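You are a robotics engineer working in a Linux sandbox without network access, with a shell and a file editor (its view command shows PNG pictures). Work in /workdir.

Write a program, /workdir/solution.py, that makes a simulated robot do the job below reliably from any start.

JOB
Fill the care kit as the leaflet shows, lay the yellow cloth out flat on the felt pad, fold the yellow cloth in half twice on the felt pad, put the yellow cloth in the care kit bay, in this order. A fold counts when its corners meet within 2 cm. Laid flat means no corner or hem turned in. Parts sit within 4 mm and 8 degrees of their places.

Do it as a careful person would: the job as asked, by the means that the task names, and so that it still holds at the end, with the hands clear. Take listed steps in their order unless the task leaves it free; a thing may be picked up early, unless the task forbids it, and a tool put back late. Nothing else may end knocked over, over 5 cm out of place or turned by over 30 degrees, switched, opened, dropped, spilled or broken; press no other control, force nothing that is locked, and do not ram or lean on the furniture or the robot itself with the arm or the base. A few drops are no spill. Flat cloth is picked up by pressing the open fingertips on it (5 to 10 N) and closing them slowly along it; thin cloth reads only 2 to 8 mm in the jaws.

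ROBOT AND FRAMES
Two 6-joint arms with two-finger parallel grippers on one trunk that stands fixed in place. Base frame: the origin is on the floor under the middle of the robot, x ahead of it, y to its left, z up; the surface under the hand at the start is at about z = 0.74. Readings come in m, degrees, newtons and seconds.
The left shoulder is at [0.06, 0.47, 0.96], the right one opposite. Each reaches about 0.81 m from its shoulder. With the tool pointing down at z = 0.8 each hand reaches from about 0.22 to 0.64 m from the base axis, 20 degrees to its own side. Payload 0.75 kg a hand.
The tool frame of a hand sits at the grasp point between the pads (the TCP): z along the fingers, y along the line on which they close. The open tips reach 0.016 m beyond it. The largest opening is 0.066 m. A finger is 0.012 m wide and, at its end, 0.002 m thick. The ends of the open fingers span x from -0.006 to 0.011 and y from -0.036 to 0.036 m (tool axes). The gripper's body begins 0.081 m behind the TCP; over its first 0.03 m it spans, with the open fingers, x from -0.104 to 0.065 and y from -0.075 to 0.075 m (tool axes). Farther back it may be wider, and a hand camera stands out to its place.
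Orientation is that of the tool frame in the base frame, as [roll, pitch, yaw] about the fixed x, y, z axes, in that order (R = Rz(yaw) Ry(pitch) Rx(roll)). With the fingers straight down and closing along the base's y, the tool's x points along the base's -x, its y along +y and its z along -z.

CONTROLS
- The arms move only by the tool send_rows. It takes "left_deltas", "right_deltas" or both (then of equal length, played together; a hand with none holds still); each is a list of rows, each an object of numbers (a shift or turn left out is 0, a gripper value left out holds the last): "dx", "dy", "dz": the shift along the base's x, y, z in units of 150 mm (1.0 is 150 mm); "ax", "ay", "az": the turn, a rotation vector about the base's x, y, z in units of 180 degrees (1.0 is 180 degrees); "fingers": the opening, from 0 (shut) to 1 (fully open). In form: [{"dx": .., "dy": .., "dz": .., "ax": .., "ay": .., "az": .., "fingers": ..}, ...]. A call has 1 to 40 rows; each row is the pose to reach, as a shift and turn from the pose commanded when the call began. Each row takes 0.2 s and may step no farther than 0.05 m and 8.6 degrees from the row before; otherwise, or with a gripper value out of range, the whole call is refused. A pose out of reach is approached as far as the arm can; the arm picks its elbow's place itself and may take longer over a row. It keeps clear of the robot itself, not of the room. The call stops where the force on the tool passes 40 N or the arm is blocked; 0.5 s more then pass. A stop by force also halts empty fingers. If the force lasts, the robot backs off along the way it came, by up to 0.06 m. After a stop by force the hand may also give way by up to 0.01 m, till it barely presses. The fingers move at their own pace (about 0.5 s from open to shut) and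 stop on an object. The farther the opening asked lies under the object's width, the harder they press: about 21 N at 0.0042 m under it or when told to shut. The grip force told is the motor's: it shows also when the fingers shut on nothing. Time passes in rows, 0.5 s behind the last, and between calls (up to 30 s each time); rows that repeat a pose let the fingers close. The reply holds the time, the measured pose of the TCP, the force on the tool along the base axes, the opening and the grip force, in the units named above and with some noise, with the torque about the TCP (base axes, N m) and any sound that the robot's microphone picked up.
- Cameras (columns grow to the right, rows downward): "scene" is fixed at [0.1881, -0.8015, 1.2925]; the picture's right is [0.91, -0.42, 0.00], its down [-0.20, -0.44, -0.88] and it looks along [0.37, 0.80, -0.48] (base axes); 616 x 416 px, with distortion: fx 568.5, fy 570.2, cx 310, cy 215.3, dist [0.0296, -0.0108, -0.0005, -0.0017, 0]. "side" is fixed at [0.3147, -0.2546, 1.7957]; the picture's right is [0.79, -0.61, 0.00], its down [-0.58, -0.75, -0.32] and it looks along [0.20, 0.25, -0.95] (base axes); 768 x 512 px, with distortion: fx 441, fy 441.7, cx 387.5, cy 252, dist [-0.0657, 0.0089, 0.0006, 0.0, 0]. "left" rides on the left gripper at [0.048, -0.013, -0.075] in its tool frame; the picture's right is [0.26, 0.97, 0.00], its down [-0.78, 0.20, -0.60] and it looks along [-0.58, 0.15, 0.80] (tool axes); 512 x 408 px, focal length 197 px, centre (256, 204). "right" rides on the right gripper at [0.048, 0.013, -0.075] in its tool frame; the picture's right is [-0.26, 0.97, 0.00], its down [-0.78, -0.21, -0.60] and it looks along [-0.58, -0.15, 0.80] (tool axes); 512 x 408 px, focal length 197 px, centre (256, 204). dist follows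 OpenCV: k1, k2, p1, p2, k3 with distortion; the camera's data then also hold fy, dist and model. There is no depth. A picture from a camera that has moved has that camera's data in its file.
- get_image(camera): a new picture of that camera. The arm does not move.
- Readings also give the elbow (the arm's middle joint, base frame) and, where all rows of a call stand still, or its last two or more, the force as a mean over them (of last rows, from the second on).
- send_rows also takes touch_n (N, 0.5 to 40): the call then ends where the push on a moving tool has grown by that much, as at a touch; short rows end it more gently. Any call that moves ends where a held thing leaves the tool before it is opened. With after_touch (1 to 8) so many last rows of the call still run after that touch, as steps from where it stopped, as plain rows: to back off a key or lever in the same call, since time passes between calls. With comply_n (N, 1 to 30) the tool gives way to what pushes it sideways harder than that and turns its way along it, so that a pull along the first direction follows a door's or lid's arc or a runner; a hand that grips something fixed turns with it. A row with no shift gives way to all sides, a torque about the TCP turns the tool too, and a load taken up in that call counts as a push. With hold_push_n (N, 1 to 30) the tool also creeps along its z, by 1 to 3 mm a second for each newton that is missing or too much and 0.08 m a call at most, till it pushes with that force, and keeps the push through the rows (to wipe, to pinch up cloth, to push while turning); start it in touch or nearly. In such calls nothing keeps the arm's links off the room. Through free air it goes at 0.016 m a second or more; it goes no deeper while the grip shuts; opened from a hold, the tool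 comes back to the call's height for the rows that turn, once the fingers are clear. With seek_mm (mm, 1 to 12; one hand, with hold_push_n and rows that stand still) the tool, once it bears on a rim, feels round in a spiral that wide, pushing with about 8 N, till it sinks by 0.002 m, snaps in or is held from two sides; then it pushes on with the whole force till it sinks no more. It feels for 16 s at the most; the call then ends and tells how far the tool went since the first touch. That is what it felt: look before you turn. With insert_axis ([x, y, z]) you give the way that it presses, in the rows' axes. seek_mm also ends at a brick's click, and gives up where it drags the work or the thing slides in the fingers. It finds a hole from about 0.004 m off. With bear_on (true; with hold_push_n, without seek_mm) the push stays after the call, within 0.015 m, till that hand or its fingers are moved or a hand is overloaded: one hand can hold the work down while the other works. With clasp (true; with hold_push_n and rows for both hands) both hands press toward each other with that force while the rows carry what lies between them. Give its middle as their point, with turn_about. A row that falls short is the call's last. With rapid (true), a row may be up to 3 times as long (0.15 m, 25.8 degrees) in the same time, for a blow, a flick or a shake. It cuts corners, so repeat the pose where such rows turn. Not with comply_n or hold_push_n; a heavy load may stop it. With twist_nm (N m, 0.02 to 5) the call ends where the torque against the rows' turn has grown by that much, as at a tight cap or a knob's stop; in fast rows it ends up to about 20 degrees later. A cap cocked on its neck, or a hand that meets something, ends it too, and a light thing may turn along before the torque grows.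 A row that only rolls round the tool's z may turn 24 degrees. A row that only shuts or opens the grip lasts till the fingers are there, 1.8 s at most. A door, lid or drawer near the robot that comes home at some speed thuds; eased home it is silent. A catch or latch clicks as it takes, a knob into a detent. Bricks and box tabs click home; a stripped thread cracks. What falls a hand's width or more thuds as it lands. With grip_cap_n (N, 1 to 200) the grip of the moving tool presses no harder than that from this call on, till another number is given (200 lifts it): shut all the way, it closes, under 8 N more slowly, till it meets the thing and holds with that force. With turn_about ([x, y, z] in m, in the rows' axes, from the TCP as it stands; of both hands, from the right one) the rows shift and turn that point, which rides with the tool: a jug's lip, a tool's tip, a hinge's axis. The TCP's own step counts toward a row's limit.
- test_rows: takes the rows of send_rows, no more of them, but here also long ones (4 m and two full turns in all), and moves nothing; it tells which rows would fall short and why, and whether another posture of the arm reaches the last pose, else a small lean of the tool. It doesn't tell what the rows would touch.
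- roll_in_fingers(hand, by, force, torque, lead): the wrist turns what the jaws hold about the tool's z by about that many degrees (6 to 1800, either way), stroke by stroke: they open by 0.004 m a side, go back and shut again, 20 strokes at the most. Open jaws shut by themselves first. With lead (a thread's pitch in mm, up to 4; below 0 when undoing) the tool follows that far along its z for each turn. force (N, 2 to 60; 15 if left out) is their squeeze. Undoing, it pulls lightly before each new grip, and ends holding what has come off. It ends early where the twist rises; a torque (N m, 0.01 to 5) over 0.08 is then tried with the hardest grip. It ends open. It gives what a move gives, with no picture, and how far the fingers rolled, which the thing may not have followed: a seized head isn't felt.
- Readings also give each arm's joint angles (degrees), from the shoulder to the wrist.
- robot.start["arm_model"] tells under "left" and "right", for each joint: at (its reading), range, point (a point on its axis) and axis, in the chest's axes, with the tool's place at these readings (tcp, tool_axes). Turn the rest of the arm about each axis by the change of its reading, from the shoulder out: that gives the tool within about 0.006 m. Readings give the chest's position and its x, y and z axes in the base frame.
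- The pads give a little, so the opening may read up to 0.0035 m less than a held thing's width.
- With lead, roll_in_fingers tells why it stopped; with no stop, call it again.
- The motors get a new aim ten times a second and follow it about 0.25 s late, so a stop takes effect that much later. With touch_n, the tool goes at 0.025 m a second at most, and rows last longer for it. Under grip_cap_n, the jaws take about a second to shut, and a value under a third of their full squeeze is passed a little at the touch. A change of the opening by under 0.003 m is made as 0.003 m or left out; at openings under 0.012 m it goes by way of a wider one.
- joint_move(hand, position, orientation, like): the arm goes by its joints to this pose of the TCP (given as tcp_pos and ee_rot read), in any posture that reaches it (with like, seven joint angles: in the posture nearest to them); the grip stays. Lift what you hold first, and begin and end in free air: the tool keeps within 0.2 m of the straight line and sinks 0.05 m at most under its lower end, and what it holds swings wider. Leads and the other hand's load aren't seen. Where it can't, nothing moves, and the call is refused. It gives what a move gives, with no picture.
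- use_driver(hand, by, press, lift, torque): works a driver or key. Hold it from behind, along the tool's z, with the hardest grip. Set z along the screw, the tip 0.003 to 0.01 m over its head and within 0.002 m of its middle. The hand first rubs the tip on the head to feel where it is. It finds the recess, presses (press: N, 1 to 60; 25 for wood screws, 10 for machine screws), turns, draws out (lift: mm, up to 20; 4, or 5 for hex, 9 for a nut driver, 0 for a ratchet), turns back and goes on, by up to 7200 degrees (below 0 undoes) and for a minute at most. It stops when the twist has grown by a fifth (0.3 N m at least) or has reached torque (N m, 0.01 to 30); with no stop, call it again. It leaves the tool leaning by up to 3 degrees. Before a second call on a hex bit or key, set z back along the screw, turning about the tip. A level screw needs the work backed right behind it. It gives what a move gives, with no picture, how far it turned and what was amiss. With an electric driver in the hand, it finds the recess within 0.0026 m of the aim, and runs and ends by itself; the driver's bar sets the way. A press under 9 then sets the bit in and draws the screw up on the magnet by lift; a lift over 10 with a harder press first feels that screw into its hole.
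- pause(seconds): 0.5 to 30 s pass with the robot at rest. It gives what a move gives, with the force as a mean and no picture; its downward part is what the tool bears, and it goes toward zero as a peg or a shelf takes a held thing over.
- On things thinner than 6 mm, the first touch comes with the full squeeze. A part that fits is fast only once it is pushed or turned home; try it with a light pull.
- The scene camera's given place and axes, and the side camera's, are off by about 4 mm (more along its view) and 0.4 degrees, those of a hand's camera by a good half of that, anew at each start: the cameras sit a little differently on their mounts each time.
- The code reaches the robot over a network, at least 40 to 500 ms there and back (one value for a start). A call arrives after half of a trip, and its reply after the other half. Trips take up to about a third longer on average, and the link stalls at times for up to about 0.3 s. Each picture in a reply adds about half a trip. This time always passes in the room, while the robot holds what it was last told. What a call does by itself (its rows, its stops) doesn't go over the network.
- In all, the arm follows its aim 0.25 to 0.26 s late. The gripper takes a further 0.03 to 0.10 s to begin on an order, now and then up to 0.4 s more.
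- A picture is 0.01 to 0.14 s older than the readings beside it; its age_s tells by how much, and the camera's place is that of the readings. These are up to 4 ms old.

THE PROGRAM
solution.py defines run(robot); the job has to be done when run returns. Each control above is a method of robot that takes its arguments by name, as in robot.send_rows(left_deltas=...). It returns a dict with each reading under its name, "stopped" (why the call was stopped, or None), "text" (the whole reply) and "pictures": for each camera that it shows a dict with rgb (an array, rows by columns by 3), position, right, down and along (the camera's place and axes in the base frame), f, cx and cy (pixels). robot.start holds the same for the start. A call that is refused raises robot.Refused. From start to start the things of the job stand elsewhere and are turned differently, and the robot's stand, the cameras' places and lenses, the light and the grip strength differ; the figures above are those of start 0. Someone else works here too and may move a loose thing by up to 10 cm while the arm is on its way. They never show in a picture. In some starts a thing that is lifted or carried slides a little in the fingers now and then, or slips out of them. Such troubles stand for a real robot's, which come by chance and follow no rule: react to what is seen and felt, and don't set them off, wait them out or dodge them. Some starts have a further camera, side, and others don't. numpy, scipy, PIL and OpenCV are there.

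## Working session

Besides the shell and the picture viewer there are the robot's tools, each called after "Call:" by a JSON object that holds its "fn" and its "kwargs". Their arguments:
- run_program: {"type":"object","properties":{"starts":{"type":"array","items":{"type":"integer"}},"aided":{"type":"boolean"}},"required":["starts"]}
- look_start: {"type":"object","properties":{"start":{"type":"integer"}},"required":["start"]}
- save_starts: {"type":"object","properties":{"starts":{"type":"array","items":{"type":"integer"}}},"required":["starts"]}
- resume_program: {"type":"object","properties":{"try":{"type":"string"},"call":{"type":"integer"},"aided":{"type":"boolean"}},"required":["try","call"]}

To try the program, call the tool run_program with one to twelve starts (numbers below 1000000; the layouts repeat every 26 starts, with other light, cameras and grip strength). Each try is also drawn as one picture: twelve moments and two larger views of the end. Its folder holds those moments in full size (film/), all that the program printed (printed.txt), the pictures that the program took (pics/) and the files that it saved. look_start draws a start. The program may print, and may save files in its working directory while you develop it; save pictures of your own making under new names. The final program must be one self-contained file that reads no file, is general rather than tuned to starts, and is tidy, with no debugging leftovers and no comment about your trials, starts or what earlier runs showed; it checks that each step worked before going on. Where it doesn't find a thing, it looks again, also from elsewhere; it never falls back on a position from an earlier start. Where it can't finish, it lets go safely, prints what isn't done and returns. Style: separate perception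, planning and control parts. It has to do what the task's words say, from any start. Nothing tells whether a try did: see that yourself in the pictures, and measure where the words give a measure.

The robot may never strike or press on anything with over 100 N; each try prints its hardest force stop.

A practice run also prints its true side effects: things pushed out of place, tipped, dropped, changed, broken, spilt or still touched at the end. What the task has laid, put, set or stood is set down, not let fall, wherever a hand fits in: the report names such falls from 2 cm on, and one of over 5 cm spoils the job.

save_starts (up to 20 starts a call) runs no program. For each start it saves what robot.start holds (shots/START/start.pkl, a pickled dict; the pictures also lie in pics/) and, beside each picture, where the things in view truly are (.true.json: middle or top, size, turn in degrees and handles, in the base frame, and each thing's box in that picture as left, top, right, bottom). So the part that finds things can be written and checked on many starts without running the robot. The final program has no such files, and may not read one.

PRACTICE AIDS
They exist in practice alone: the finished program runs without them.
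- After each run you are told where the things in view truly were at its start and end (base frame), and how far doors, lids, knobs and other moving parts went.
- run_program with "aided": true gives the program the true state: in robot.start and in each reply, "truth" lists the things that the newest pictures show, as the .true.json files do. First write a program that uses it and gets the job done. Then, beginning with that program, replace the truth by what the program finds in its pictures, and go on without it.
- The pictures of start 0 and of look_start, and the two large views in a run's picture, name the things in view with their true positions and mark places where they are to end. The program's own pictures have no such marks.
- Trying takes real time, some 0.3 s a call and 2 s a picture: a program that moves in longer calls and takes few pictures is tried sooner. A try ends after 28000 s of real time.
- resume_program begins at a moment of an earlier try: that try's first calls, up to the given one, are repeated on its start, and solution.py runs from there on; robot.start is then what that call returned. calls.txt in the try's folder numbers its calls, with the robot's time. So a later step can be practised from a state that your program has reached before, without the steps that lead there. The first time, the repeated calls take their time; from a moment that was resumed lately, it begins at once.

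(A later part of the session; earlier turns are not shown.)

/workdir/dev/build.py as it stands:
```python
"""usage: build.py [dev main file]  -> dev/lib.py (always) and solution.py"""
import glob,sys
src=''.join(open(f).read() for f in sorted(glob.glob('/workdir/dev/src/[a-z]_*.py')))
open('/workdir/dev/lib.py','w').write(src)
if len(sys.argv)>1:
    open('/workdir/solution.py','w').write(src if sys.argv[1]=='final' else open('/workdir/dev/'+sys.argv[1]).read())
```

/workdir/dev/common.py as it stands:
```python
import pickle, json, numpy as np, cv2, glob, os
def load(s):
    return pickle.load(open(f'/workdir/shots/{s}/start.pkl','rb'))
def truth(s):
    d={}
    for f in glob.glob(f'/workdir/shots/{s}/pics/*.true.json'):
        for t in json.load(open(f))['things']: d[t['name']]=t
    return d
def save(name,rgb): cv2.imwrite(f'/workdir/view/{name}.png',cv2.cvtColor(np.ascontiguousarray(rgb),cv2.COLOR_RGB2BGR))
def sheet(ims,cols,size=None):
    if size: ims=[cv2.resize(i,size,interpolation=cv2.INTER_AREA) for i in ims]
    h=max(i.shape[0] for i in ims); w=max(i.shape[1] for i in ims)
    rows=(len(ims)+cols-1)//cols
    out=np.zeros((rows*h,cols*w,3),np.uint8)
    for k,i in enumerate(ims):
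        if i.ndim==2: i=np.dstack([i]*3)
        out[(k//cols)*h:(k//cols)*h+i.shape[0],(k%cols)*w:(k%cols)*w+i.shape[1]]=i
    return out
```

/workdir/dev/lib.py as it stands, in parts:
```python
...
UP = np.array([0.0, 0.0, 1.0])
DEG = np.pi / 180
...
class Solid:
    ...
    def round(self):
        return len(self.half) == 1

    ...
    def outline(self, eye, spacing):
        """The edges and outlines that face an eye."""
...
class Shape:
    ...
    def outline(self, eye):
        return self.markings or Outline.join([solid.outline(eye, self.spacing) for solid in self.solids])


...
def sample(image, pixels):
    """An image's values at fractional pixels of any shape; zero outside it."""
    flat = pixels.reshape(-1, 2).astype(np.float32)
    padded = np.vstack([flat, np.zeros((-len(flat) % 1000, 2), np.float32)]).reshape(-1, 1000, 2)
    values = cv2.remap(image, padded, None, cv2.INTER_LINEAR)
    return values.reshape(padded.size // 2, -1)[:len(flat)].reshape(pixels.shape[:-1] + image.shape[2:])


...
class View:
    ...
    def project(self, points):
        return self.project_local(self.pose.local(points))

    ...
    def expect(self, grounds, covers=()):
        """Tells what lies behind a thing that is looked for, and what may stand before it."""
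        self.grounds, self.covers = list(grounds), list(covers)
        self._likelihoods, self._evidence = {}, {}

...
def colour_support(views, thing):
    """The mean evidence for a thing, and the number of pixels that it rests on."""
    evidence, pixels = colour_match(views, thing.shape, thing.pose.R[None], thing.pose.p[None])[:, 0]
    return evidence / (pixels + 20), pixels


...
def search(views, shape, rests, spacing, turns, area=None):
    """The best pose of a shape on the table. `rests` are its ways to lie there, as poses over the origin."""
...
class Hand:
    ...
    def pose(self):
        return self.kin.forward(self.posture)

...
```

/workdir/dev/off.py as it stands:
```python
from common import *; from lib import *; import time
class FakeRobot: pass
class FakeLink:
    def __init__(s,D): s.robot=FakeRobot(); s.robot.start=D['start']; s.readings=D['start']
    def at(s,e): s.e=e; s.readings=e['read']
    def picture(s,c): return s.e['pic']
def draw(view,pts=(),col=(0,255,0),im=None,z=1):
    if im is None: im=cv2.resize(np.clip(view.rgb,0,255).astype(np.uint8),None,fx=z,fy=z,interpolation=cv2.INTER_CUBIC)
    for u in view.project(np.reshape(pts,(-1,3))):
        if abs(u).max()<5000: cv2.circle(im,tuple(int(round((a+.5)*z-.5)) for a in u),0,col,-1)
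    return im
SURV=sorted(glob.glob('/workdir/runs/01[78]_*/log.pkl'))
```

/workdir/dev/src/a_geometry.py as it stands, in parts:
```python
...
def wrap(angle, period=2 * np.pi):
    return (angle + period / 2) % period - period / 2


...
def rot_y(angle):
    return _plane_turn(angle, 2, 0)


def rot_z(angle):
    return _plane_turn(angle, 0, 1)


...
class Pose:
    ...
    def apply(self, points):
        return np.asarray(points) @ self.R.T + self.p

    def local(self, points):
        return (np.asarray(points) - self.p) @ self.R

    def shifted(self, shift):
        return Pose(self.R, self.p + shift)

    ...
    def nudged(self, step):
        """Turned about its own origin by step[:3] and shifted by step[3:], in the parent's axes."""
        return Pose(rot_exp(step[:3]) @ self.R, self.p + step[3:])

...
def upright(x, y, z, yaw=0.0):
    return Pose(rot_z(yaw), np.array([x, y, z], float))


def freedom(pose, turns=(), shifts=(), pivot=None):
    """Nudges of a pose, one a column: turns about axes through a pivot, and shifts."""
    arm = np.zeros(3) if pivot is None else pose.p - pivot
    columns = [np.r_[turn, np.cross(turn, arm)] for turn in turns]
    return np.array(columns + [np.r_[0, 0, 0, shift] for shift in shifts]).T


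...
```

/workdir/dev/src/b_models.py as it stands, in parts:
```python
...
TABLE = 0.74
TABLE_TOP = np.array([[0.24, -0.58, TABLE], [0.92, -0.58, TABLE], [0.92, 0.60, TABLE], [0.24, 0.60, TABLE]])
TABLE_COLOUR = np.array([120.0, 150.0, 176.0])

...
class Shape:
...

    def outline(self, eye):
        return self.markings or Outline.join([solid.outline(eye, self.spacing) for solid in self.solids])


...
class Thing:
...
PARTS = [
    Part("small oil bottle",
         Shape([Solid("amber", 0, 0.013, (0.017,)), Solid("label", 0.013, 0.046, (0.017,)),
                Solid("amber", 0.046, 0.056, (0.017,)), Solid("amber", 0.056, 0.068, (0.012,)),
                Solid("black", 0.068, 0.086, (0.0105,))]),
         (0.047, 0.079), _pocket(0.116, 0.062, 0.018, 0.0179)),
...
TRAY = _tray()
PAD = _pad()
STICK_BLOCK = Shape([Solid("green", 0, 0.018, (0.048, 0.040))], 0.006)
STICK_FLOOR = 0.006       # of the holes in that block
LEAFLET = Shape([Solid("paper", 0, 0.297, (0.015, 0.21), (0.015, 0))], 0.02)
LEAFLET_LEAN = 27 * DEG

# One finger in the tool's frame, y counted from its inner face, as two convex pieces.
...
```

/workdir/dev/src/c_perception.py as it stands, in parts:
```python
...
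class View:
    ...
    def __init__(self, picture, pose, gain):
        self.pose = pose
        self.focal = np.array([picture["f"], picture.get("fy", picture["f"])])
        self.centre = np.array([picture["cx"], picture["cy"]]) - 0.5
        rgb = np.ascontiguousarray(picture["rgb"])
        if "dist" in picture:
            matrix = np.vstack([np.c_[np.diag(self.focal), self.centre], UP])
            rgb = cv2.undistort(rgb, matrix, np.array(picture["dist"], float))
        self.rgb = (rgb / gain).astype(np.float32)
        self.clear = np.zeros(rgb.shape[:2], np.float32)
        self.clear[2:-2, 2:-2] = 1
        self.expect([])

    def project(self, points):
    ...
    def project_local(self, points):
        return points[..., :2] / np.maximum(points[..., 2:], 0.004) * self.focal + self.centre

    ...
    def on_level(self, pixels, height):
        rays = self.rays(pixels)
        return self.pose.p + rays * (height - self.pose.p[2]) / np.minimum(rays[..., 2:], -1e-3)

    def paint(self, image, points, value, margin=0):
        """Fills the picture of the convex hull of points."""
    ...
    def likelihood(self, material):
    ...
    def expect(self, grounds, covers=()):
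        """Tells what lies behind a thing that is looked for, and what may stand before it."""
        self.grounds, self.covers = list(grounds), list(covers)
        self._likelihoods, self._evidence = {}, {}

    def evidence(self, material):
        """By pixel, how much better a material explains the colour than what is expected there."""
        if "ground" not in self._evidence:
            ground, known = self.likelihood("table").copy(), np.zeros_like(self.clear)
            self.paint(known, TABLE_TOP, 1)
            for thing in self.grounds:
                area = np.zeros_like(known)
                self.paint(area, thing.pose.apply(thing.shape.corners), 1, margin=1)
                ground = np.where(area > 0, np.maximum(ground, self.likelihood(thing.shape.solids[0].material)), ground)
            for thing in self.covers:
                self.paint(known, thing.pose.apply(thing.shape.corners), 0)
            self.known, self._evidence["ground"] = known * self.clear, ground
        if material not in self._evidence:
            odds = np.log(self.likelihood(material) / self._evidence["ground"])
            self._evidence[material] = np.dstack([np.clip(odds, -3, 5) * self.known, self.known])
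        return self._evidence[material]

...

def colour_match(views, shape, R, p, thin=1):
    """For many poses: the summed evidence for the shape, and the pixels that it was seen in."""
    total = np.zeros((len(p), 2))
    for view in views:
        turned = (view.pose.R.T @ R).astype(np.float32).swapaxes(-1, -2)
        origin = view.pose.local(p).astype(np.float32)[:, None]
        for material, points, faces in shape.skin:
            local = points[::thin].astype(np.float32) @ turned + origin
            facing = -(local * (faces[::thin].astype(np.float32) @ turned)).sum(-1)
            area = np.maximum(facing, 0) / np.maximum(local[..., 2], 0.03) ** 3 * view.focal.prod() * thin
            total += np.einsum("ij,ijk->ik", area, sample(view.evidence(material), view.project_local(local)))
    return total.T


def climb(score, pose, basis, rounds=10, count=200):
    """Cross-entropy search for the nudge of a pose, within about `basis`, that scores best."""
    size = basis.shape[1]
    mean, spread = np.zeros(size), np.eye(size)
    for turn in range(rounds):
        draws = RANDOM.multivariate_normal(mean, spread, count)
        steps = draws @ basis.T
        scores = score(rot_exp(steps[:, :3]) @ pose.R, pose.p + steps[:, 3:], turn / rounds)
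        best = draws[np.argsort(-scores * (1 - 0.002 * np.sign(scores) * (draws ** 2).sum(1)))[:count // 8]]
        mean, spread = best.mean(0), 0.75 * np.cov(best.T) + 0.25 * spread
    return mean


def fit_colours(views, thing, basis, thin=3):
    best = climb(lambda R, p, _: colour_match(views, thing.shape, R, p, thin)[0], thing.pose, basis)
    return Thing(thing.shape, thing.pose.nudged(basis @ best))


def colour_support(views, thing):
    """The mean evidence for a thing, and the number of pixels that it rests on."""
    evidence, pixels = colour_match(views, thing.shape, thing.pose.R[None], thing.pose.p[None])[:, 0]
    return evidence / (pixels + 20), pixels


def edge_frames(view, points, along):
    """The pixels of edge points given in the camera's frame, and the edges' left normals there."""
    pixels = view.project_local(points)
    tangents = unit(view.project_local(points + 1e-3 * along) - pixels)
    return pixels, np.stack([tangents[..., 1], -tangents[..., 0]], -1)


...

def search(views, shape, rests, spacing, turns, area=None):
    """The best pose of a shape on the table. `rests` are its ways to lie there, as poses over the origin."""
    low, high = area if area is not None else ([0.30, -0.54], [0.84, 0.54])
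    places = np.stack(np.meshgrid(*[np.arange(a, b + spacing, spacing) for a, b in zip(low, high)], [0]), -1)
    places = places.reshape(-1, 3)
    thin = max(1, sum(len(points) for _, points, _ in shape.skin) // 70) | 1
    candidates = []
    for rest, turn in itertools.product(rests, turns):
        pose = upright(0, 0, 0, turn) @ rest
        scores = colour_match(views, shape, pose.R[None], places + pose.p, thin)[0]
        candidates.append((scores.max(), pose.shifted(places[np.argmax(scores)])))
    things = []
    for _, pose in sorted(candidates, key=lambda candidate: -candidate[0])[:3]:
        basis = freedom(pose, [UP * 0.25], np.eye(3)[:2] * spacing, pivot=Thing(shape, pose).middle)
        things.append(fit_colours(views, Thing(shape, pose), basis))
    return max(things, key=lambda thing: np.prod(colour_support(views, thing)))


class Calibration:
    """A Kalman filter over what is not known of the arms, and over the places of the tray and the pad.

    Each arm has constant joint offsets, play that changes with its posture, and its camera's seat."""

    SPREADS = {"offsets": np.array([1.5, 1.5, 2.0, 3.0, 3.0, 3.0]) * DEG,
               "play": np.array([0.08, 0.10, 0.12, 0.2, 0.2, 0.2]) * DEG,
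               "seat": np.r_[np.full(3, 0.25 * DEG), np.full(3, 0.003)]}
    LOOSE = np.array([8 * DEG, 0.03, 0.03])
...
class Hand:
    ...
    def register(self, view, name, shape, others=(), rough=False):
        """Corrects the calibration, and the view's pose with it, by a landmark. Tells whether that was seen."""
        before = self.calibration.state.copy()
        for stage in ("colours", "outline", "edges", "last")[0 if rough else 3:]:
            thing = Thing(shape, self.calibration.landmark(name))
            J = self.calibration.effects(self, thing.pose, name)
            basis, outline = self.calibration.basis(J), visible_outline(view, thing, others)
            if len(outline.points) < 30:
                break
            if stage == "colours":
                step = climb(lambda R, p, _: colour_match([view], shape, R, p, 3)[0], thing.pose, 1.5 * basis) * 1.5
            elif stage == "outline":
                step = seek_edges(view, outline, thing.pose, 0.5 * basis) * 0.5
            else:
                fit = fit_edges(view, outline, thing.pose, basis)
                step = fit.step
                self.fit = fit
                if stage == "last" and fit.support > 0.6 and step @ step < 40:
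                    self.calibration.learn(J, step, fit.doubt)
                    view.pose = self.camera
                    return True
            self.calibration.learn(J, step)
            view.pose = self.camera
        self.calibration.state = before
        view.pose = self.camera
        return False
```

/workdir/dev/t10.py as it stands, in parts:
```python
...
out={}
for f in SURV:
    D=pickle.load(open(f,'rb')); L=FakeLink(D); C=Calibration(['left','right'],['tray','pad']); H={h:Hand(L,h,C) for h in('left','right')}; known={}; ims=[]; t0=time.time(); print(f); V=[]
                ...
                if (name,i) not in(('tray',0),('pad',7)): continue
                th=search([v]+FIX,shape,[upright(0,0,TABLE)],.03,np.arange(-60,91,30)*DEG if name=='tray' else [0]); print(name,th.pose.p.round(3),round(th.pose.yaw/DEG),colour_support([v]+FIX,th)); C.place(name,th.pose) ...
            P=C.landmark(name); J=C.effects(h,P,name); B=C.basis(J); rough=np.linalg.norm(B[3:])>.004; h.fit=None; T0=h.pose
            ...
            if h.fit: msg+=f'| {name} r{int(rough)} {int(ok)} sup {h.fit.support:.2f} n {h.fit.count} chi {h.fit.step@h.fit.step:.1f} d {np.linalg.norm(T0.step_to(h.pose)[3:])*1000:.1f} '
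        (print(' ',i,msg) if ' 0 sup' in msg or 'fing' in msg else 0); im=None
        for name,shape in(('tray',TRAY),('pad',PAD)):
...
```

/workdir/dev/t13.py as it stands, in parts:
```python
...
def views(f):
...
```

```bash
cd /workdir/dev; cat > t17.py <<'EOF'
from t13 import *
def rests(shape):
    r=shape.solids[0].half; out=[upright(0,0,TABLE)]
    return out
for f in S:
    V,things,tray,pad=views(f); VV=[V[0],V[4],V[5]]; found={'tray':tray,'pad':pad}; t0=time.time(); print(f)
    for v in V: v.expect([tray,pad])
    leaf=search([V[0],V[5],V[7]],LEAFLET,[Pose(rot_y(LEAFLET_LEAN),np.array([0,0,TABLE]))],.02,[0],([.62,-.3],[.86,.5])); print(' leaf',leaf.pose.p.round(3),round(leaf.pose.yaw/DEG),np.round(colour_support([V[0],V[5],V[7]],leaf),1),round(time.time()-t0,1)); found['leaf']=leaf
    if f==SURV[0]: save('a',sheet([draw(v,np.vstack([leaf.pose.apply(LEAFLET.solids[0].outline(leaf.pose.local(v.pose.p),.003).points)])) for v in (V[0],V[3],V[5],V[7])],2))
    for name in ['wax stick block']+[p.name for p in PARTS]:
        sh=things[name].shape
        for v in VV: v.expect([t for n,t in found.items() if n in('tray','pad','wax stick block')],[t for n,t in found.items() if n not in('tray','pad','wax stick block')])
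        stick='filler' in name; B=found.get('wax stick block')
        if stick: th=search(VV,sh,[upright(0,0,TABLE+STICK_FLOOR)],.005,[B.pose.yaw],(B.pose.p[:2]-.04,B.pose.p[:2]+.04))
        else: th=search(VV,sh,[upright(0,0,TABLE)],.008,[0] if sh.round else np.arange(0,180,30)*DEG)
        found[name]=th; T=things[name]; e=(th.pose.p-T.pose.p)*1000
        print(f' {name:22s} err {e[:2].round(1)} yaw {0 if sh.round else wrap(th.pose.yaw-T.pose.yaw,np.pi/2 if stick else np.pi)/DEG:.1f}',np.round(colour_support(VV,th),1),round(time.time()-t0,1), B.pose.local(T.pose.p).round(4) if stick else '')
EOF
python t17.py
```

```text
/workdir/runs/017_start0/log.pkl
 leaf [0.747 0.133 0.74 ] 2 [   4.4 3560.6] 0.5
 wax stick block        err [-3.6  0.1] yaw -0.2 [3.6000e+00 9.5987e+03] 2.6 
 small oil bottle       err [1.3 4.5] yaw 0.0 [  3.3 670.3] 3.5 
 beeswax tin            err [-0.1  4. ] yaw 0.0 [   3.5 2229.1] 4.2 
 round wax dauber       err [-276.4  144.8] yaw 0.0 [2.1000e+00 2.1341e+03] 4.9 
 cork rubbing block     err [0.5 2.2] yaw 1.1 [   4.2 3631. ] 7.2 
 cream filler stick     err [-1.3  0.9] yaw 3.9 [  3.7 552.7] 7.7 [-0.027   0.0168  0.006 ]
 orange filler stick    err [-3.3  1. ] yaw 3.6 [   2.8 1034.4] 8.2 [ 0.0241 -0.0246  0.006 ]
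 red filler stick       err [-2.3  2. ] yaw 17.2 [   2.9 1320.8] 8.6 [-0.0262 -0.0244  0.006 ]
 black filler stick     err [-4.2  1.5] yaw -27.9 [  0.9 362.5] 9.0 [0.0234 0.0176 0.006 ]
/workdir/runs/018_start13/log.pkl
 leaf [0.813 0.105 0.74 ] 2 [3.8000e+00 5.4742e+03] 0.5
 wax stick block        err [0. 2.] yaw -0.4 [3.9000e+00 6.9501e+03] 2.4 
 small oil bottle       err [5.6 2.2] yaw 0.0 [   2.7 1718.4] 3.3 
 beeswax tin            err [2.2 1.6] yaw 0.0 [   3.2 2559.2] 4.1 
 round wax dauber       err [0.6 1.9] yaw 0.0 [   3.6 2597.9] 4.9 
 cork rubbing block     err [7.5 2.6] yaw 2.6 [3.0000e+00 4.0754e+03] 7.0 
 cream filler stick     err [ 1.  -0.8] yaw 1.4 [  3.5 548.6] 7.4 [-0.0273  0.0211  0.006 ]
 orange filler stick    err [ 2.9 -0.1] yaw 25.0 [  2.4 394.5] 7.8 [ 0.0235 -0.02    0.006 ]
 red filler stick       err [ 2.7 -1.1] yaw 14.5 [  2.5 476.6] 8.1 [-0.0265 -0.0206  0.006 ]
 black filler stick     err [-0.3  0.3] yaw 13.3 [  2.3 358.9] 8.5 [0.0227 0.0217 0.006 ]
/workdir/runs/018_start18/log.pkl
 leaf [0.768 0.07  0.74 ] 0 [2.9000e+00 8.1455e+03] 0.4
 wax stick block        err [-3.7  0.7] yaw 0.5 [3.9000e+00 8.4442e+03] 2.0 
 small oil bottle       err [1.1 5. ] yaw 0.0 [  3.2 876.2] 2.8 
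 beeswax tin            err [0.5 1.2] yaw 0.0 [   3.2 2597.3] 3.4 
 round wax dauber       err [-1.   2.6] yaw 0.0 [   3.5 1266.6] 4.0 
 cork rubbing block     err [3.5 3. ] yaw -4.4 [3.5000e+00 3.6693e+03] 6.0 
 cream filler stick     err [-1.5  3. ] yaw -5.9 [  4.5 372.9] 6.4 [-0.0242  0.0178  0.006 ]
 orange filler stick    err [-2.3  0.8] yaw 3.9 [  2.9 883.6] 6.7 [ 0.0257 -0.0243  0.006 ]
 red filler stick       err [-0.   0.8] yaw -3.1 [  2.9 353. ] 7.1 [-0.024  -0.0238  0.006 ]
 black filler stick     err [1.1 8.6] yaw 2.7 [  0.9 448.7] 7.5 [0.0263 0.0178 0.006 ]
/workdir/runs/018_start3/log.pkl
 leaf [0.759 0.229 0.74 ] 1 [3.1000e+00 8.2462e+03] 0.4
 wax stick block        err [-3.   3.3] yaw 0.5 [3.7000e+00 9.9352e+03] 2.6 
 small oil bottle       err [-101.4 -393.4] yaw 0.0 [2.3000e+00 4.5137e+03] 3.6 
 beeswax tin            err [0.6 5. ] yaw 0.0 [   3.3 2895.8] 4.2 
 round wax dauber       err [ 134.9 -395.6] yaw 0.0 [2.1000e+00 3.3574e+03] 4.9 
 cork rubbing block     err [4.7 5. ] yaw -1.0 [3.1000e+00 3.4947e+03] 6.9 
 cream filler stick     err [-2.5  3.5] yaw 2.0 [   3.5 1177.5] 7.3 [-0.0285  0.0179  0.006 ]
 orange filler stick    err [-1.2  3.5] yaw 2.8 [  2.5 919. ] 7.6 [ 0.0216 -0.0237  0.006 ]
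 red filler stick       err [-1.7  3.7] yaw 3.0 [  2.8 634.8] 8.0 [-0.0287 -0.0244  0.006 ]
 black filler stick     err [-2.2  3.6] yaw 20.9 [3.0000e-01 1.0499e+03] 8.4 [0.0219 0.0176 0.006 ]
/workdir/runs/018_start7/log.pkl
 leaf [0.763 0.084 0.74 ] -2 [2.9000e+00 8.6125e+03] 0.4
 wax stick block        err [-6.2  4.8] yaw 1.4 [2.9000e+00 8.1574e+03] 1.9 
 small oil bottle       err [ -7.1 -10.1] yaw 0.0 [1.1000e+00 1.9171e+03] 2.8 
 beeswax tin            err [ 0.5 10.3] yaw 0.0 [2.8000e+00 4.2963e+03] 3.7 
 round wax dauber       err [-4.6  6.5] yaw 0.0 [1.7000e+00 2.4063e+03] 4.6 
 cork rubbing block     err [-2.   6.7] yaw 9.3 [   2.8 1836.8] 6.9 
 cream filler stick     err [-1.1  4.9] yaw -2.0 [  4.3 662.7] 7.3 [-0.029   0.0145  0.006 ]
 orange filler stick    err [-11.2   5.5] yaw 22.2 [   2.5 1218.6] 7.6 [ 0.0196 -0.0287  0.006 ]
 red filler stick       err [-0.5  4.6] yaw 32.2 [  2.9 567.7] 8.0 [-0.0296 -0.0277  0.006 ]
 black filler stick     err [4.9 3.1] yaw -0.7 [  2.3 341.6] 8.4 [0.0212 0.0135 0.006 ]
/workdir/runs/018_start9/log.pkl
 leaf [0.75  0.242 0.74 ] -1 [3.0000e+00 8.7705e+03] 0.4
 wax stick block        err [-2.   0.8] yaw -0.9 [3.70000e+00 1.00724e+04] 2.1 
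 small oil bottle       err [-0.6 -1.2] yaw 0.0 [2.900e+00 3.564e+03] 2.9 
 beeswax tin            err [ 0.9 -0.8] yaw 0.0 [   3.6 3517.3] 3.5 
 round wax dauber       err [ 125.7 -381.2] yaw 0.0 [1.6000e+00 3.1583e+03] 4.2 
 cork rubbing block     err [0.7 0.6] yaw -4.6 [   4.  2081.5] 5.9 
 cream filler stick     err [0.  0.7] yaw -1.4 [  3.6 816.6] 6.3 [-0.0261  0.0193  0.006 ]
 orange filler stick    err [0.3 3.7] yaw -1.7 [  2.2 887.5] 6.6 [ 0.0238 -0.0225  0.006 ]
 red filler stick       err [-0.5 -0.8] yaw -2.7 [  2.9 776.2] 7.0 [-0.0253 -0.0228  0.006 ]
 black filler stick     err [-0.7 -1.5] yaw 8.0 [  1.1 813.9] 7.3 [0.0239 0.0196 0.006 ]
```

```bash
cd /workdir/dev; cat > t18.py <<'EOF'
from t13 import *
ims=[]
for f in list(S):
    V,things,tray,pad=views(f)
    xs=np.arange(1.05,.15,-.002); ys=np.arange(.8,-.8,-.002); P=np.dstack([*np.meshgrid(xs,ys,indexing='ij'),np.full((len(xs),len(ys)),TABLE)])
    acc=np.zeros(P.shape[:2]+(3,)); W=np.zeros(P.shape[:2])
    for v in V[:12]:
        u=v.project(P); d=v.pose.local(P); w=sample(v.clear,u)*(d[...,2]>.05)/np.linalg.norm(d,axis=-1)**6
        acc+=sample(v.rgb,u)*w[...,None]; W+=w
    im=np.clip(acc/(W[...,None]+1e-9),0,255).astype(np.uint8)
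    cv2.polylines(im,[np.int32([[(.8-p[1])/.002,(1.05-p[0])/.002] for p in TABLE_TOP])],True,(255,0,0),1); ims.append(im)
save('a',sheet(ims,3,(533,300)))
EOF
python t18.py
```

```text
(no output)
```

View /workdir/view/a.png

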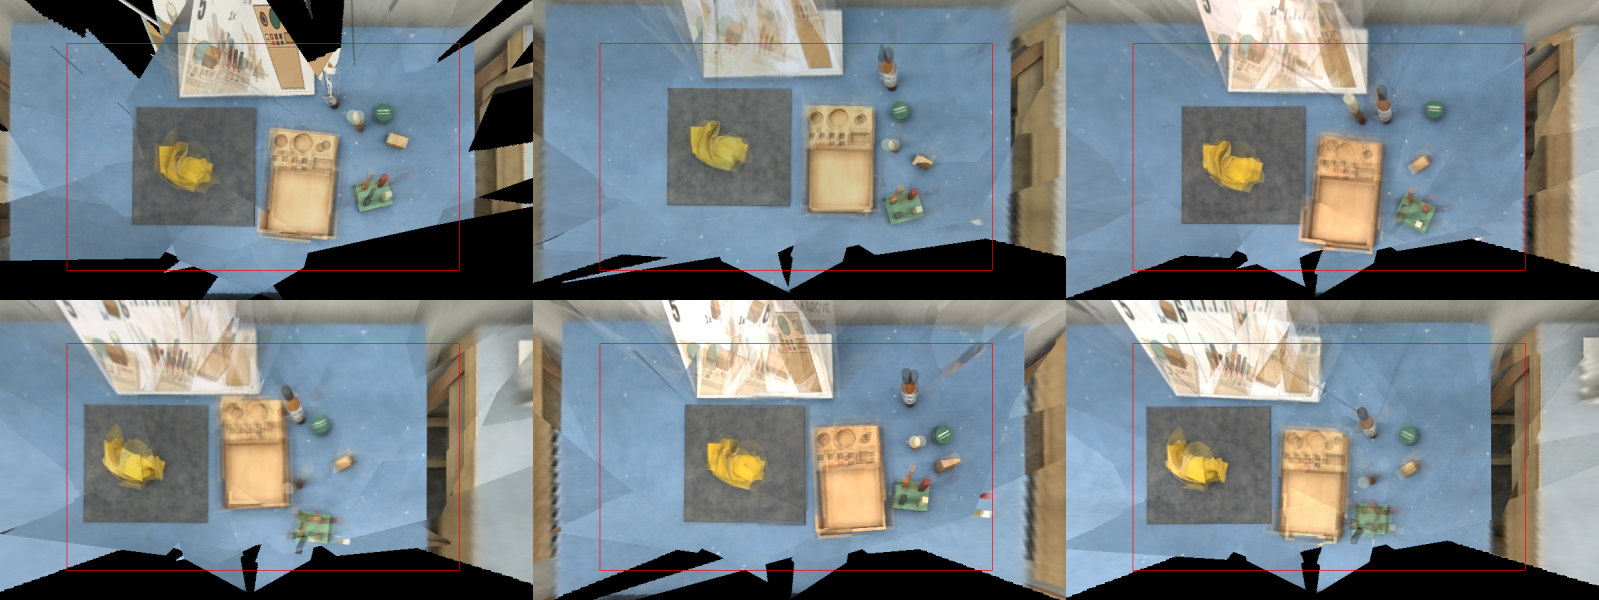

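```bash
cd /workdir/dev; python - <<'EOF'
p='src/b_models.py'; s=open(p).read()
s=s.replace('''TABLE_TOP = np.array([[0.24, -0.58, TABLE], [0.92, -0.58, TABLE], [0.92, 0.60, TABLE], [0.24, 0.60, TABLE]])
''','''WORK_AREA = np.array([[0.24, -0.66], [0.90, 0.66]])
''')
s=s.replace('''STICK_FLOOR = 0.006       # of the holes in that block
''','''STICK_HOLES = np.array([[u, v, 0.006] for u in (-0.025, 0.025) for v in (-0.021, 0.021)])
''')
s=s.replace('''LEAFLET_LEAN = 27 * DEG
''','''LEAFLET_REST = Pose(rot_y(27 * DEG), UP * TABLE)
SHAPES = {"tray": TRAY, "pad": PAD, "leaflet": LEAFLET, "stick block": STICK_BLOCK} | {part.name: part.shape for part in PARTS}
STANDING = upright(0, 0, TABLE)
''')
s=s.replace('''    def outline(self, eye):
        return self.markings''','''    def rests(self):
        """Its ways to lie on the table other than upright, as poses with its middle over the origin."""
        turns = [rot_y(np.pi / 2)]
        if self.round and self.height < self.radius:
            turns.append(rot_y(np.pi))
        elif not self.round and len(set(self.solids[0].half)) > 1:
            turns.append(rot_y(np.pi / 2) @ rot_z(np.pi / 2))
        return [Pose(R, UP * (TABLE - (self.corners @ R[2]).min()) - R[:, 2] * [1, 1, 0] * self.height / 2) for R in turns]

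    def outline(self, eye):
        return self.markings''')
open(p,'w').write(s)

p='src/c_perception.py'; s=open(p).read()
s=s.replace('''        self.clear[2:-2, 2:-2] = 1
        self.expect([])''','''        self.clear[2:-2, 2:-2] = 1
        self._likelihoods = {}
        self.expect([])''')
s=s.replace("        self._likelihoods, self._evidence = {}, {}\n","        self._evidence = {}\n")
s=s.replace('''    def evidence(self, material):''','''    def table_top(self):
        """The pixels within the outline of the bare table."""
        bare = cv2.morphologyEx((self.likelihood("table") > 40).astype(np.uint8), cv2.MORPH_OPEN, np.ones((7, 7)))
        _, labels, stats, centres = cv2.connectedComponentsWithStats(bare)
        spots = self.on_level(centres, TABLE)[:, :2]
        inside = np.all((spots > WORK_AREA[0]) & (spots < WORK_AREA[1]), axis=1)
        keep = (stats[:, cv2.CC_STAT_AREA] > 300) & inside
        keep[1 + np.argmax(np.r_[stats[1:, cv2.CC_STAT_AREA], -1]):][:1] = True
        pixels, top = cv2.findNonZero(bare * keep[labels]), np.zeros_like(self.clear)
        return top if pixels is None else cv2.fillConvexPoly(top, cv2.convexHull(pixels), 1)

    def evidence(self, material):''')
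s=s.replace('''            ground, known = self.likelihood("table").copy(), np.zeros_like(self.clear)
            self.paint(known, TABLE_TOP, 1)
''','''            ground, known = self.likelihood("table"), self.table_top()
''')
s=s.replace('''ground)
            for thing in self.covers:''','''ground)
                known = np.maximum(known, area)
            for thing in self.covers:''')
a=s.index('def colour_match'); b=s.index('def climb')
s=s[:a]+'''def colour_match(view, shape, R, p, thin=1):
    """For many poses: the summed evidence for the shape, and the pixels that it was seen in."""
    total = np.zeros((len(p), 2))
    turned = (view.pose.R.T @ R).astype(np.float32).swapaxes(-1, -2)
    origin = view.pose.local(p).astype(np.float32)[:, None]
    for material, points, faces in shape.skin:
        local = points[::thin].astype(np.float32) @ turned + origin
        facing = -(local * (faces[::thin].astype(np.float32) @ turned)).sum(-1)
        area = np.maximum(facing, 0) / np.maximum(local[..., 2], 0.03) ** 3 * view.focal.prod() * thin
        total += np.einsum("ij,ijk->ik", area, sample(view.evidence(material), view.project_local(local)))
    return total.T


def colour_score(views, shape, R, p, thin=1):
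    """For many poses: the mean evidence in each view, summed. A view that shows little counts for less."""
    score = 0
    for view in views:
        evidence, pixels = colour_match(view, shape, R, p, thin)
        distance = np.linalg.norm(p + R[..., 2] * shape.height / 2 - view.pose.p, axis=-1)
        whole = view.focal.prod() * shape.radius * (shape.radius + shape.height) / np.maximum(distance, 0.05) ** 2
        score = score + evidence / (pixels + 0.3 * whole + 20)
    return score


'''+s[b:]
a=s.index('def fit_colours'); b=s.index('def edge_frames')
s=s[:a]+'''def fit_colours(views, thing, basis, thin=3):
    best = climb(lambda R, p, _: colour_score(views, thing.shape, R, p, thin), thing.pose, basis)
    return Thing(thing.shape, thing.pose.nudged(basis @ best))


def colour_support(views, thing):
    """The mean evidence for a thing, and the number of pixels that it rests on."""
    evidence, pixels = sum(colour_match(view, thing.shape, thing.pose.R[None], thing.pose.p[None])[:, 0] for view in views)
    return evidence / (pixels + 20), pixels


'''+s[b:]
a=s.index('def search('); b=s.index('class Calibration')
s=s[:a]+'''def search(views, shape, rests, turns, area=WORK_AREA):
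    """The best pose of a shape on the table. `rests` are its ways to lie there, as poses over the origin."""
    spacing = float(np.clip(shape.radius / 2, 0.007, 0.03))
    places = np.stack(np.meshgrid(*[np.arange(a, b + spacing, spacing) for a, b in zip(*area)], [0]), -1).reshape(-1, 3)
    thin = max(1, sum(len(points) for _, points, _ in shape.skin) // 70) | 1
    candidates = []
    for rest, turn in itertools.product(rests, turns):
        pose = upright(0, 0, 0, turn) @ rest
        scores = colour_score(views, shape, pose.R[None], places + pose.p, thin)
        candidates.append((scores.max(), pose.shifted(places[np.argmax(scores)])))
    things = []
    for _, pose in sorted(candidates, key=lambda candidate: -candidate[0])[:3]:
        basis = freedom(pose, [UP * 0.25], np.eye(3)[:2] * spacing, pivot=Thing(shape, pose).middle)
        things.append(fit_colours(views, Thing(shape, pose), basis))
    return max(things, key=lambda thing: colour_score(views, shape, thing.pose.R[None], thing.pose.p[None])[0])


'''+s[b:]
s=s.replace("colour_match([view], shape, R, p, 3)[0]","colour_match(view, shape, R, p, 3)[0]")
open(p,'w').write(s)
EOF
python build.py; sed -i 's/search(\[v\]+FIX,shape,\[upright(0,0,TABLE)\],.03,/search([v]+FIX,shape,[STANDING],/' t10.py; python t10.py | grep -A0 -E "^tray|^pad|^  tray" | cut -c1-150
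cat > t17.py <<'EOF'
from t13 import *
for f in S:
    V,things,tray,pad=views(f); VV=[V[3],V[4],V[5]]; found={'tray':tray,'pad':pad}; t0=time.time(); print(f)
    for v in V: v.expect([tray,pad])
    leaf=search([V[0],V[5],V[7]],LEAFLET,[LEAFLET_REST],[0]); print(' leaf',leaf.pose.p.round(3),round(leaf.pose.yaw/DEG),np.round(colour_support([V[0],V[5],V[7]],leaf),1),round(time.time()-t0,1)); found['leaf']=leaf
    msg=''
    for name in ['wax stick block']+[p.name for p in PARTS]:
        sh=things[name].shape
        for v in VV: v.expect([t for n,t in found.items() if n in('tray','pad','wax stick block')],[t for n,t in found.items() if n not in('tray','pad','wax stick block')])
        stick='filler' in name; B=found.get('wax stick block')
        if stick:
            P=B.pose.apply(STICK_HOLES); sc=colour_score(VV,sh,B.pose.R[None],P); th=Thing(sh,Pose(B.pose.R,P[np.argmax(sc)])); msg+=f'{sc.round(1)}'
        else: th=search(VV,sh,[STANDING],[0] if sh.round else np.arange(0,180,30)*DEG)
        found[name]=th; T=things[name]; e=(th.pose.p-T.pose.p)*1000
        msg+=f' {name[:9]} {e[:2].round(0)} {0 if sh.round else wrap(th.pose.yaw-T.pose.yaw,np.pi/2 if stick else np.pi)/DEG:.0f} s{colour_support(VV,th)[0]:.1f} |'
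    print(msg,round(time.time()-t0,1))
EOF
python t17.py
```

```text
tray [ 0.507 -0.112  0.74 ] -6 (np.float64(4.515974714270915), np.float64(39676.617369739295))
pad [0.564 0.212 0.74 ] -1 (np.float64(4.208721407547126), np.float64(50962.84549544699))
  tray [ 0.4962 -0.1092  0.74  ] -5.3 [0.501, -0.112, 0.753] -5.0 pad [0.5507 0.218  0.74  ] -0.2 4.3
--
tray [ 0.57  -0.116  0.74 ] 0 (np.float64(4.4456217761702135), np.float64(33962.16178859984))
--
pad [0.609 0.242 0.74 ] 0 (np.float64(3.383208420546466), np.float64(43931.318843859444))
--
  tray [ 0.5625 -0.1267  0.74  ] -1.2 [0.562, -0.122, 0.753] -1.0 pad [0.6079 0.2105 0.74  ] -0.4 4.5
--
tray [ 0.475 -0.055  0.74 ] -6 (np.float64(4.722827624537684), np.float64(32678.490043183505))
--
pad [0.553 0.302 0.74 ] 0 (np.float64(3.03392911877477), np.float64(74044.97089883083))
--
  tray [ 0.4715 -0.0451  0.74  ] -5.3 [0.472, -0.046, 0.753] -5.0 pad [0.5546 0.2665 0.74  ] -0.1 4.1
--
tray [0.583 0.036 0.74 ] 1 (np.float64(4.507899142415794), np.float64(17533.02262490588))
--
pad [0.56  0.378 0.74 ] 0 (np.float64(3.567847780981662), np.float64(69253.25232347916))
--
  tray [0.5779 0.0322 0.74  ] 1.1 [0.575, 0.036, 0.753] 1.0 pad [0.5592 0.3614 0.74  ] -0.3 4.6
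--
tray [ 0.508 -0.159  0.74 ] 1 (np.float64(4.739587063061087), np.float64(30888.48781477286))
--
pad [0.55  0.167 0.74 ] -2 (np.float64(3.8084081143640622), np.float64(66917.61351959078))
--
  tray [ 0.5153 -0.1665  0.74  ] 2.4 [0.511, -0.157, 0.753] 4.0 pad [0.5668 0.1526 0.74  ] -0.6 4.0
--
tray [0.494 0.045 0.74 ] -3 (np.float64(4.4212610846411025), np.float64(25853.640181108378))
--
pad [0.551 0.41  0.74 ] 0 (np.float64(3.081108843374277), np.float64(67901.8293999714))
--
  tray [0.4933 0.0572 0.74  ] -3.1 [0.492, 0.053, 0.753] -3.0 pad [0.5548 0.3693 0.74  ] 0.3 5.3
/workdir/runs/017_start0/log.pkl
 leaf [0.746 0.129 0.74 ] 3 [   4.8 1295.5] 0.5
 wax stick [-2.  1.] 1 s3.8 | small oil [3. 5.] 0 s3.5 | beeswax t [0. 4.] 0 s3.5 | round wax [-1.  3.] 0 s4.0 | cork rubb [2. 1.] -1 s4.2 |[-0.5  3.   0.2  0.2] cream fil [-2.  1.] 1 s3.6 |[-0.5 -0.   5.  -1.7] orange fi [-3.  1.] 1 s3.0 |[ 1.5 -0.  -0.  -1.4] red fille [-1.  2.] 1 s1.8 |[-0.  -0.  -0.   4.5] black fil [-2.  1.] 1 s3.5 | 5.3
/workdir/runs/018_start13/log.pkl
 leaf [0.846 0.148 0.74 ] -6 [3.5000e+00 4.9845e+03] 0.5
 wax stick [ 1. -1.] 3 s3.7 | small oil [8. 0.] 0 s3.0 | beeswax t [2. 1.] 0 s2.9 | round wax [1. 1.] 0 s4.0 | cork rubb [ 3. -1.] 1 s3.6 |[0.2 2.3 0.2 0.3] cream fil [ 3. -1.] 3 s2.8 |[ 0.3 -0.   5.5 -0.9] orange fi [-0. -0.] 3 s3.8 |[ 1.9 -0.  -0.  -0.8] red fille [2. 1.] 3 s2.3 |[-0.   0.  -0.   1.5] black fil [ 0. -2.] 3 s2.0 | 4.9
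/workdir/runs/018_start18/log.pkl
 leaf [0.82 0.1  0.74] 17 [2.9000e+00 4.6307e+03] 0.5
 wax stick [-1.  2.] 3 s3.8 | small oil [2. 5.] 0 s3.3 | beeswax t [2. 2.] 0 s3.3 | round wax [2. 6.] 0 s3.8 | cork rubb [3. 4.] 0 s3.8 |[-0.   3.3  0.6  0.1] cream fil [1. 0.] 3 s4.5 |[-0.2 -0.   5.2 -2. ] orange fi [-1.  3.] 3 s3.2 |[ 1.4 -0.  -0.  -1.7] red fille [1. 1.] 3 s2.1 |[-0. -0. -0.  2.] black fil [-1.  1.] 3 s1.4 | 4.7
/workdir/runs/018_start3/log.pkl
 leaf [0.76  0.229 0.74 ] -1 [3.4000e+00 6.6163e+03] 0.4
 wax stick [1. 1.] -1 s3.4 | small oil [5. 4.] 0 s3.0 | beeswax t [3. 2.] 0 s3.2 | round wax [  62. -149.] 0 s0.6 | cork rubb [6. 1.] -1 s2.7 |[ 0.1  2.8  0.5 -1.1] cream fil [0. 2.] -1 s3.1 |[ 1.  -0.   4.8 -2. ] orange fi [2. 1.] -1 s2.9 |[ 4.6 -0.  -0.  -1.9] red fille [-0.  2.] -1 s3.0 |[-0.  -0.  -0.  -0.4] black fil [43. -4.] -1 s-0.0 | 4.3
/workdir/runs/018_start7/log.pkl
 leaf [0.765 0.081 0.74 ] -3 [2.9000e+00 6.5505e+03] 0.4
 wax stick [-5. 11.] -1 s3.7 | small oil [ 1. 15.] 0 s3.1 | beeswax t [-1. 16.] 0 s3.6 | round wax [-4. 13.] 0 s4.1 | cork rubb [-3. 13.] 3 s4.3 |[-0.1  3.1 -0.3  0.5] cream fil [-6. 12.] -1 s3.7 |[ 0.3 -0.   5.  -1. ] orange fi [-5. 12.] -1 s2.7 |[ 2.2 -0.   0.  -0.7] red fille [-6. 11.] -1 s2.6 |[-0.  -0.  -0.   1.9] black fil [-5. 11.] -1 s1.8 | 4.8
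/workdir/runs/018_start9/log.pkl
 leaf [0.746 0.26  0.74 ] -2 [   4.1 2380.8] 0.5
 wax stick [-0.  1.] -1 s3.4 | small oil [4. 3.] 0 s3.0 | beeswax t [ 3. -1.] 0 s3.6 | round wax [1. 2.] 0 s4.0 | cork rubb [-1. -1.] 4 s4.3 |[-0.1  3.2 -0.5  1.8] cream fil [0. 1.] -1 s3.6 |[ 1.  -0.   4.4 -1. ] orange fi [0. 1.] -1 s2.6 |[ 5.5 -0.  -0.  -0.7] red fille [-0.  0.] -1 s3.2 |[-0.1 -0.   0.   3.9] black fil [1. 1.] -1 s2.2 | 4.7
```

```bash
cd /workdir/dev; python - <<'EOF'
p='src/c_perception.py'; s=open(p).read()
s=s.replace("best = climb(lambda R, p, _: colour_score(views, thing.shape, R, p, thin), thing.pose, basis)","best = climb(lambda R, p, _: sum(colour_match(view, thing.shape, R, p, thin)[0] for view in views), thing.pose, basis)")
open(p,'w').write(s)
EOF
python build.py; sed -e "s/for f in SURV:/for f in SURV[4:5]:/" -e "s/(print(' ',i,msg) if ' 0 sup' in msg or 'fing' in msg else 0)/print(i,msg,C.landmark('tray').p[:2].round(4),(C.offsets(h.hand)\/DEG).round(1))/" -e "s/^pickle.dump.*//" -e "s/if f==SURV\[0\]/if 1/" t10.py > t10b.py; python t10b.py; python -c "
from common import *
print(truth(7)['felt pad'])"
```

```text
/workdir/runs/018_start7/log.pkl
tray [ 0.508 -0.159  0.74 ] 1 (np.float64(4.736868668635029), np.float64(30893.154928304146))
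0 fing True [ 2.8  2.7 -0.9] | tray r1 1 sup 0.98 n 465 chi 0.0 d 1.4  [ 0.5071 -0.1585] [-0.   0.1  0.1  0.3  0.  -0. ]
1 | tray r1 1 sup 0.94 n 371 chi 0.0 d 0.9  [ 0.5086 -0.1542] [-0.2  0.1 -0.1  0.9  0.2 -3.3]
2 | tray r0 1 sup 0.95 n 282 chi 1.2 d 1.7  [ 0.5083 -0.1552] [-0.2 -0.   0.3  0.7  0.1 -3.9]
3 | tray r0 1 sup 0.96 n 448 chi 0.7 d 1.4  [ 0.5078 -0.1554] [-0.2 -0.3  0.6  0.8 -0.1 -3.8]
4 | tray r0 1 sup 0.97 n 485 chi 0.3 d 0.3  [ 0.5078 -0.1552] [-0.2 -0.3  0.6  0.8 -0.1 -3.7]
5 | tray r0 1 sup 0.95 n 338 chi 0.7 d 0.7  [ 0.508  -0.1551] [-0.2 -0.2  0.5  0.9 -0.2 -3.8]
6 | tray r0 1 sup 0.93 n 259 chi 0.9 d 0.6  [ 0.5076 -0.1554] [-0.2 -0.3  0.6  0.9 -0.1 -3.7]
pad [0.556 0.214 0.74 ] 0 (np.float64(2.9226111947101394), np.float64(71424.27440376149))
7 | tray r1 1 sup 0.76 n 87 chi 0.1 d 18.7 | pad r1 1 sup 0.86 n 150 chi 0.8 d 16.8  [ 0.5169 -0.1686] [-2.5  0.5  0.6  2.9 -4.1 -5. ]
8 fing True [-2.7  2.   1.3] | pad r0 0 sup 0.58 n 91 chi 8.0 d 0.0  [ 0.5185 -0.1709] [-2.5  0.5  0.6  3.1 -4.3 -5.2]
9 | tray r1 1 sup 0.93 n 465 chi 4.4 d 21.3 | pad r0 1 sup 0.99 n 171 chi 7.8 d 3.4  [ 0.5116 -0.1613] [ 0.4 -0.4  0.6  0.6 -2.4 -1.6]
10 | tray r1 1 sup 0.91 n 329 chi 0.2 d 6.0 | pad r0 1 sup 1.00 n 123 chi 0.2 d 0.4  [ 0.5134 -0.1635] [ 0.3  0.6 -0.9  0.5 -1.6 -1.9]
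11 | tray r0 1 sup 0.97 n 407 chi 1.0 d 1.4 | pad r0 1 sup 1.00 n 103 chi 0.4 d 0.1  [ 0.5133 -0.1632] [ 0.3  0.4 -1.   0.6 -1.6 -1.8]
  tray [ 0.5133 -0.1632  0.74  ] 2.7 [0.511, -0.157, 0.753] 4.0 pad [0.5615 0.1583 0.74  ] -0.8 4.0
   left [ 0.3  0.5 -0.9  0.6 -1.7 -1.8] [0.22 0.45 0.31]
   right [-1.2 -0.3  0.6  0.9 -0.1 -3.7] [-0.19 -0.17  0.09]
{'name': 'felt pad', 'top': [0.555, 0.165, 0.743], 'size': [0.37, 0.35], 'yaw': -90.0}
```

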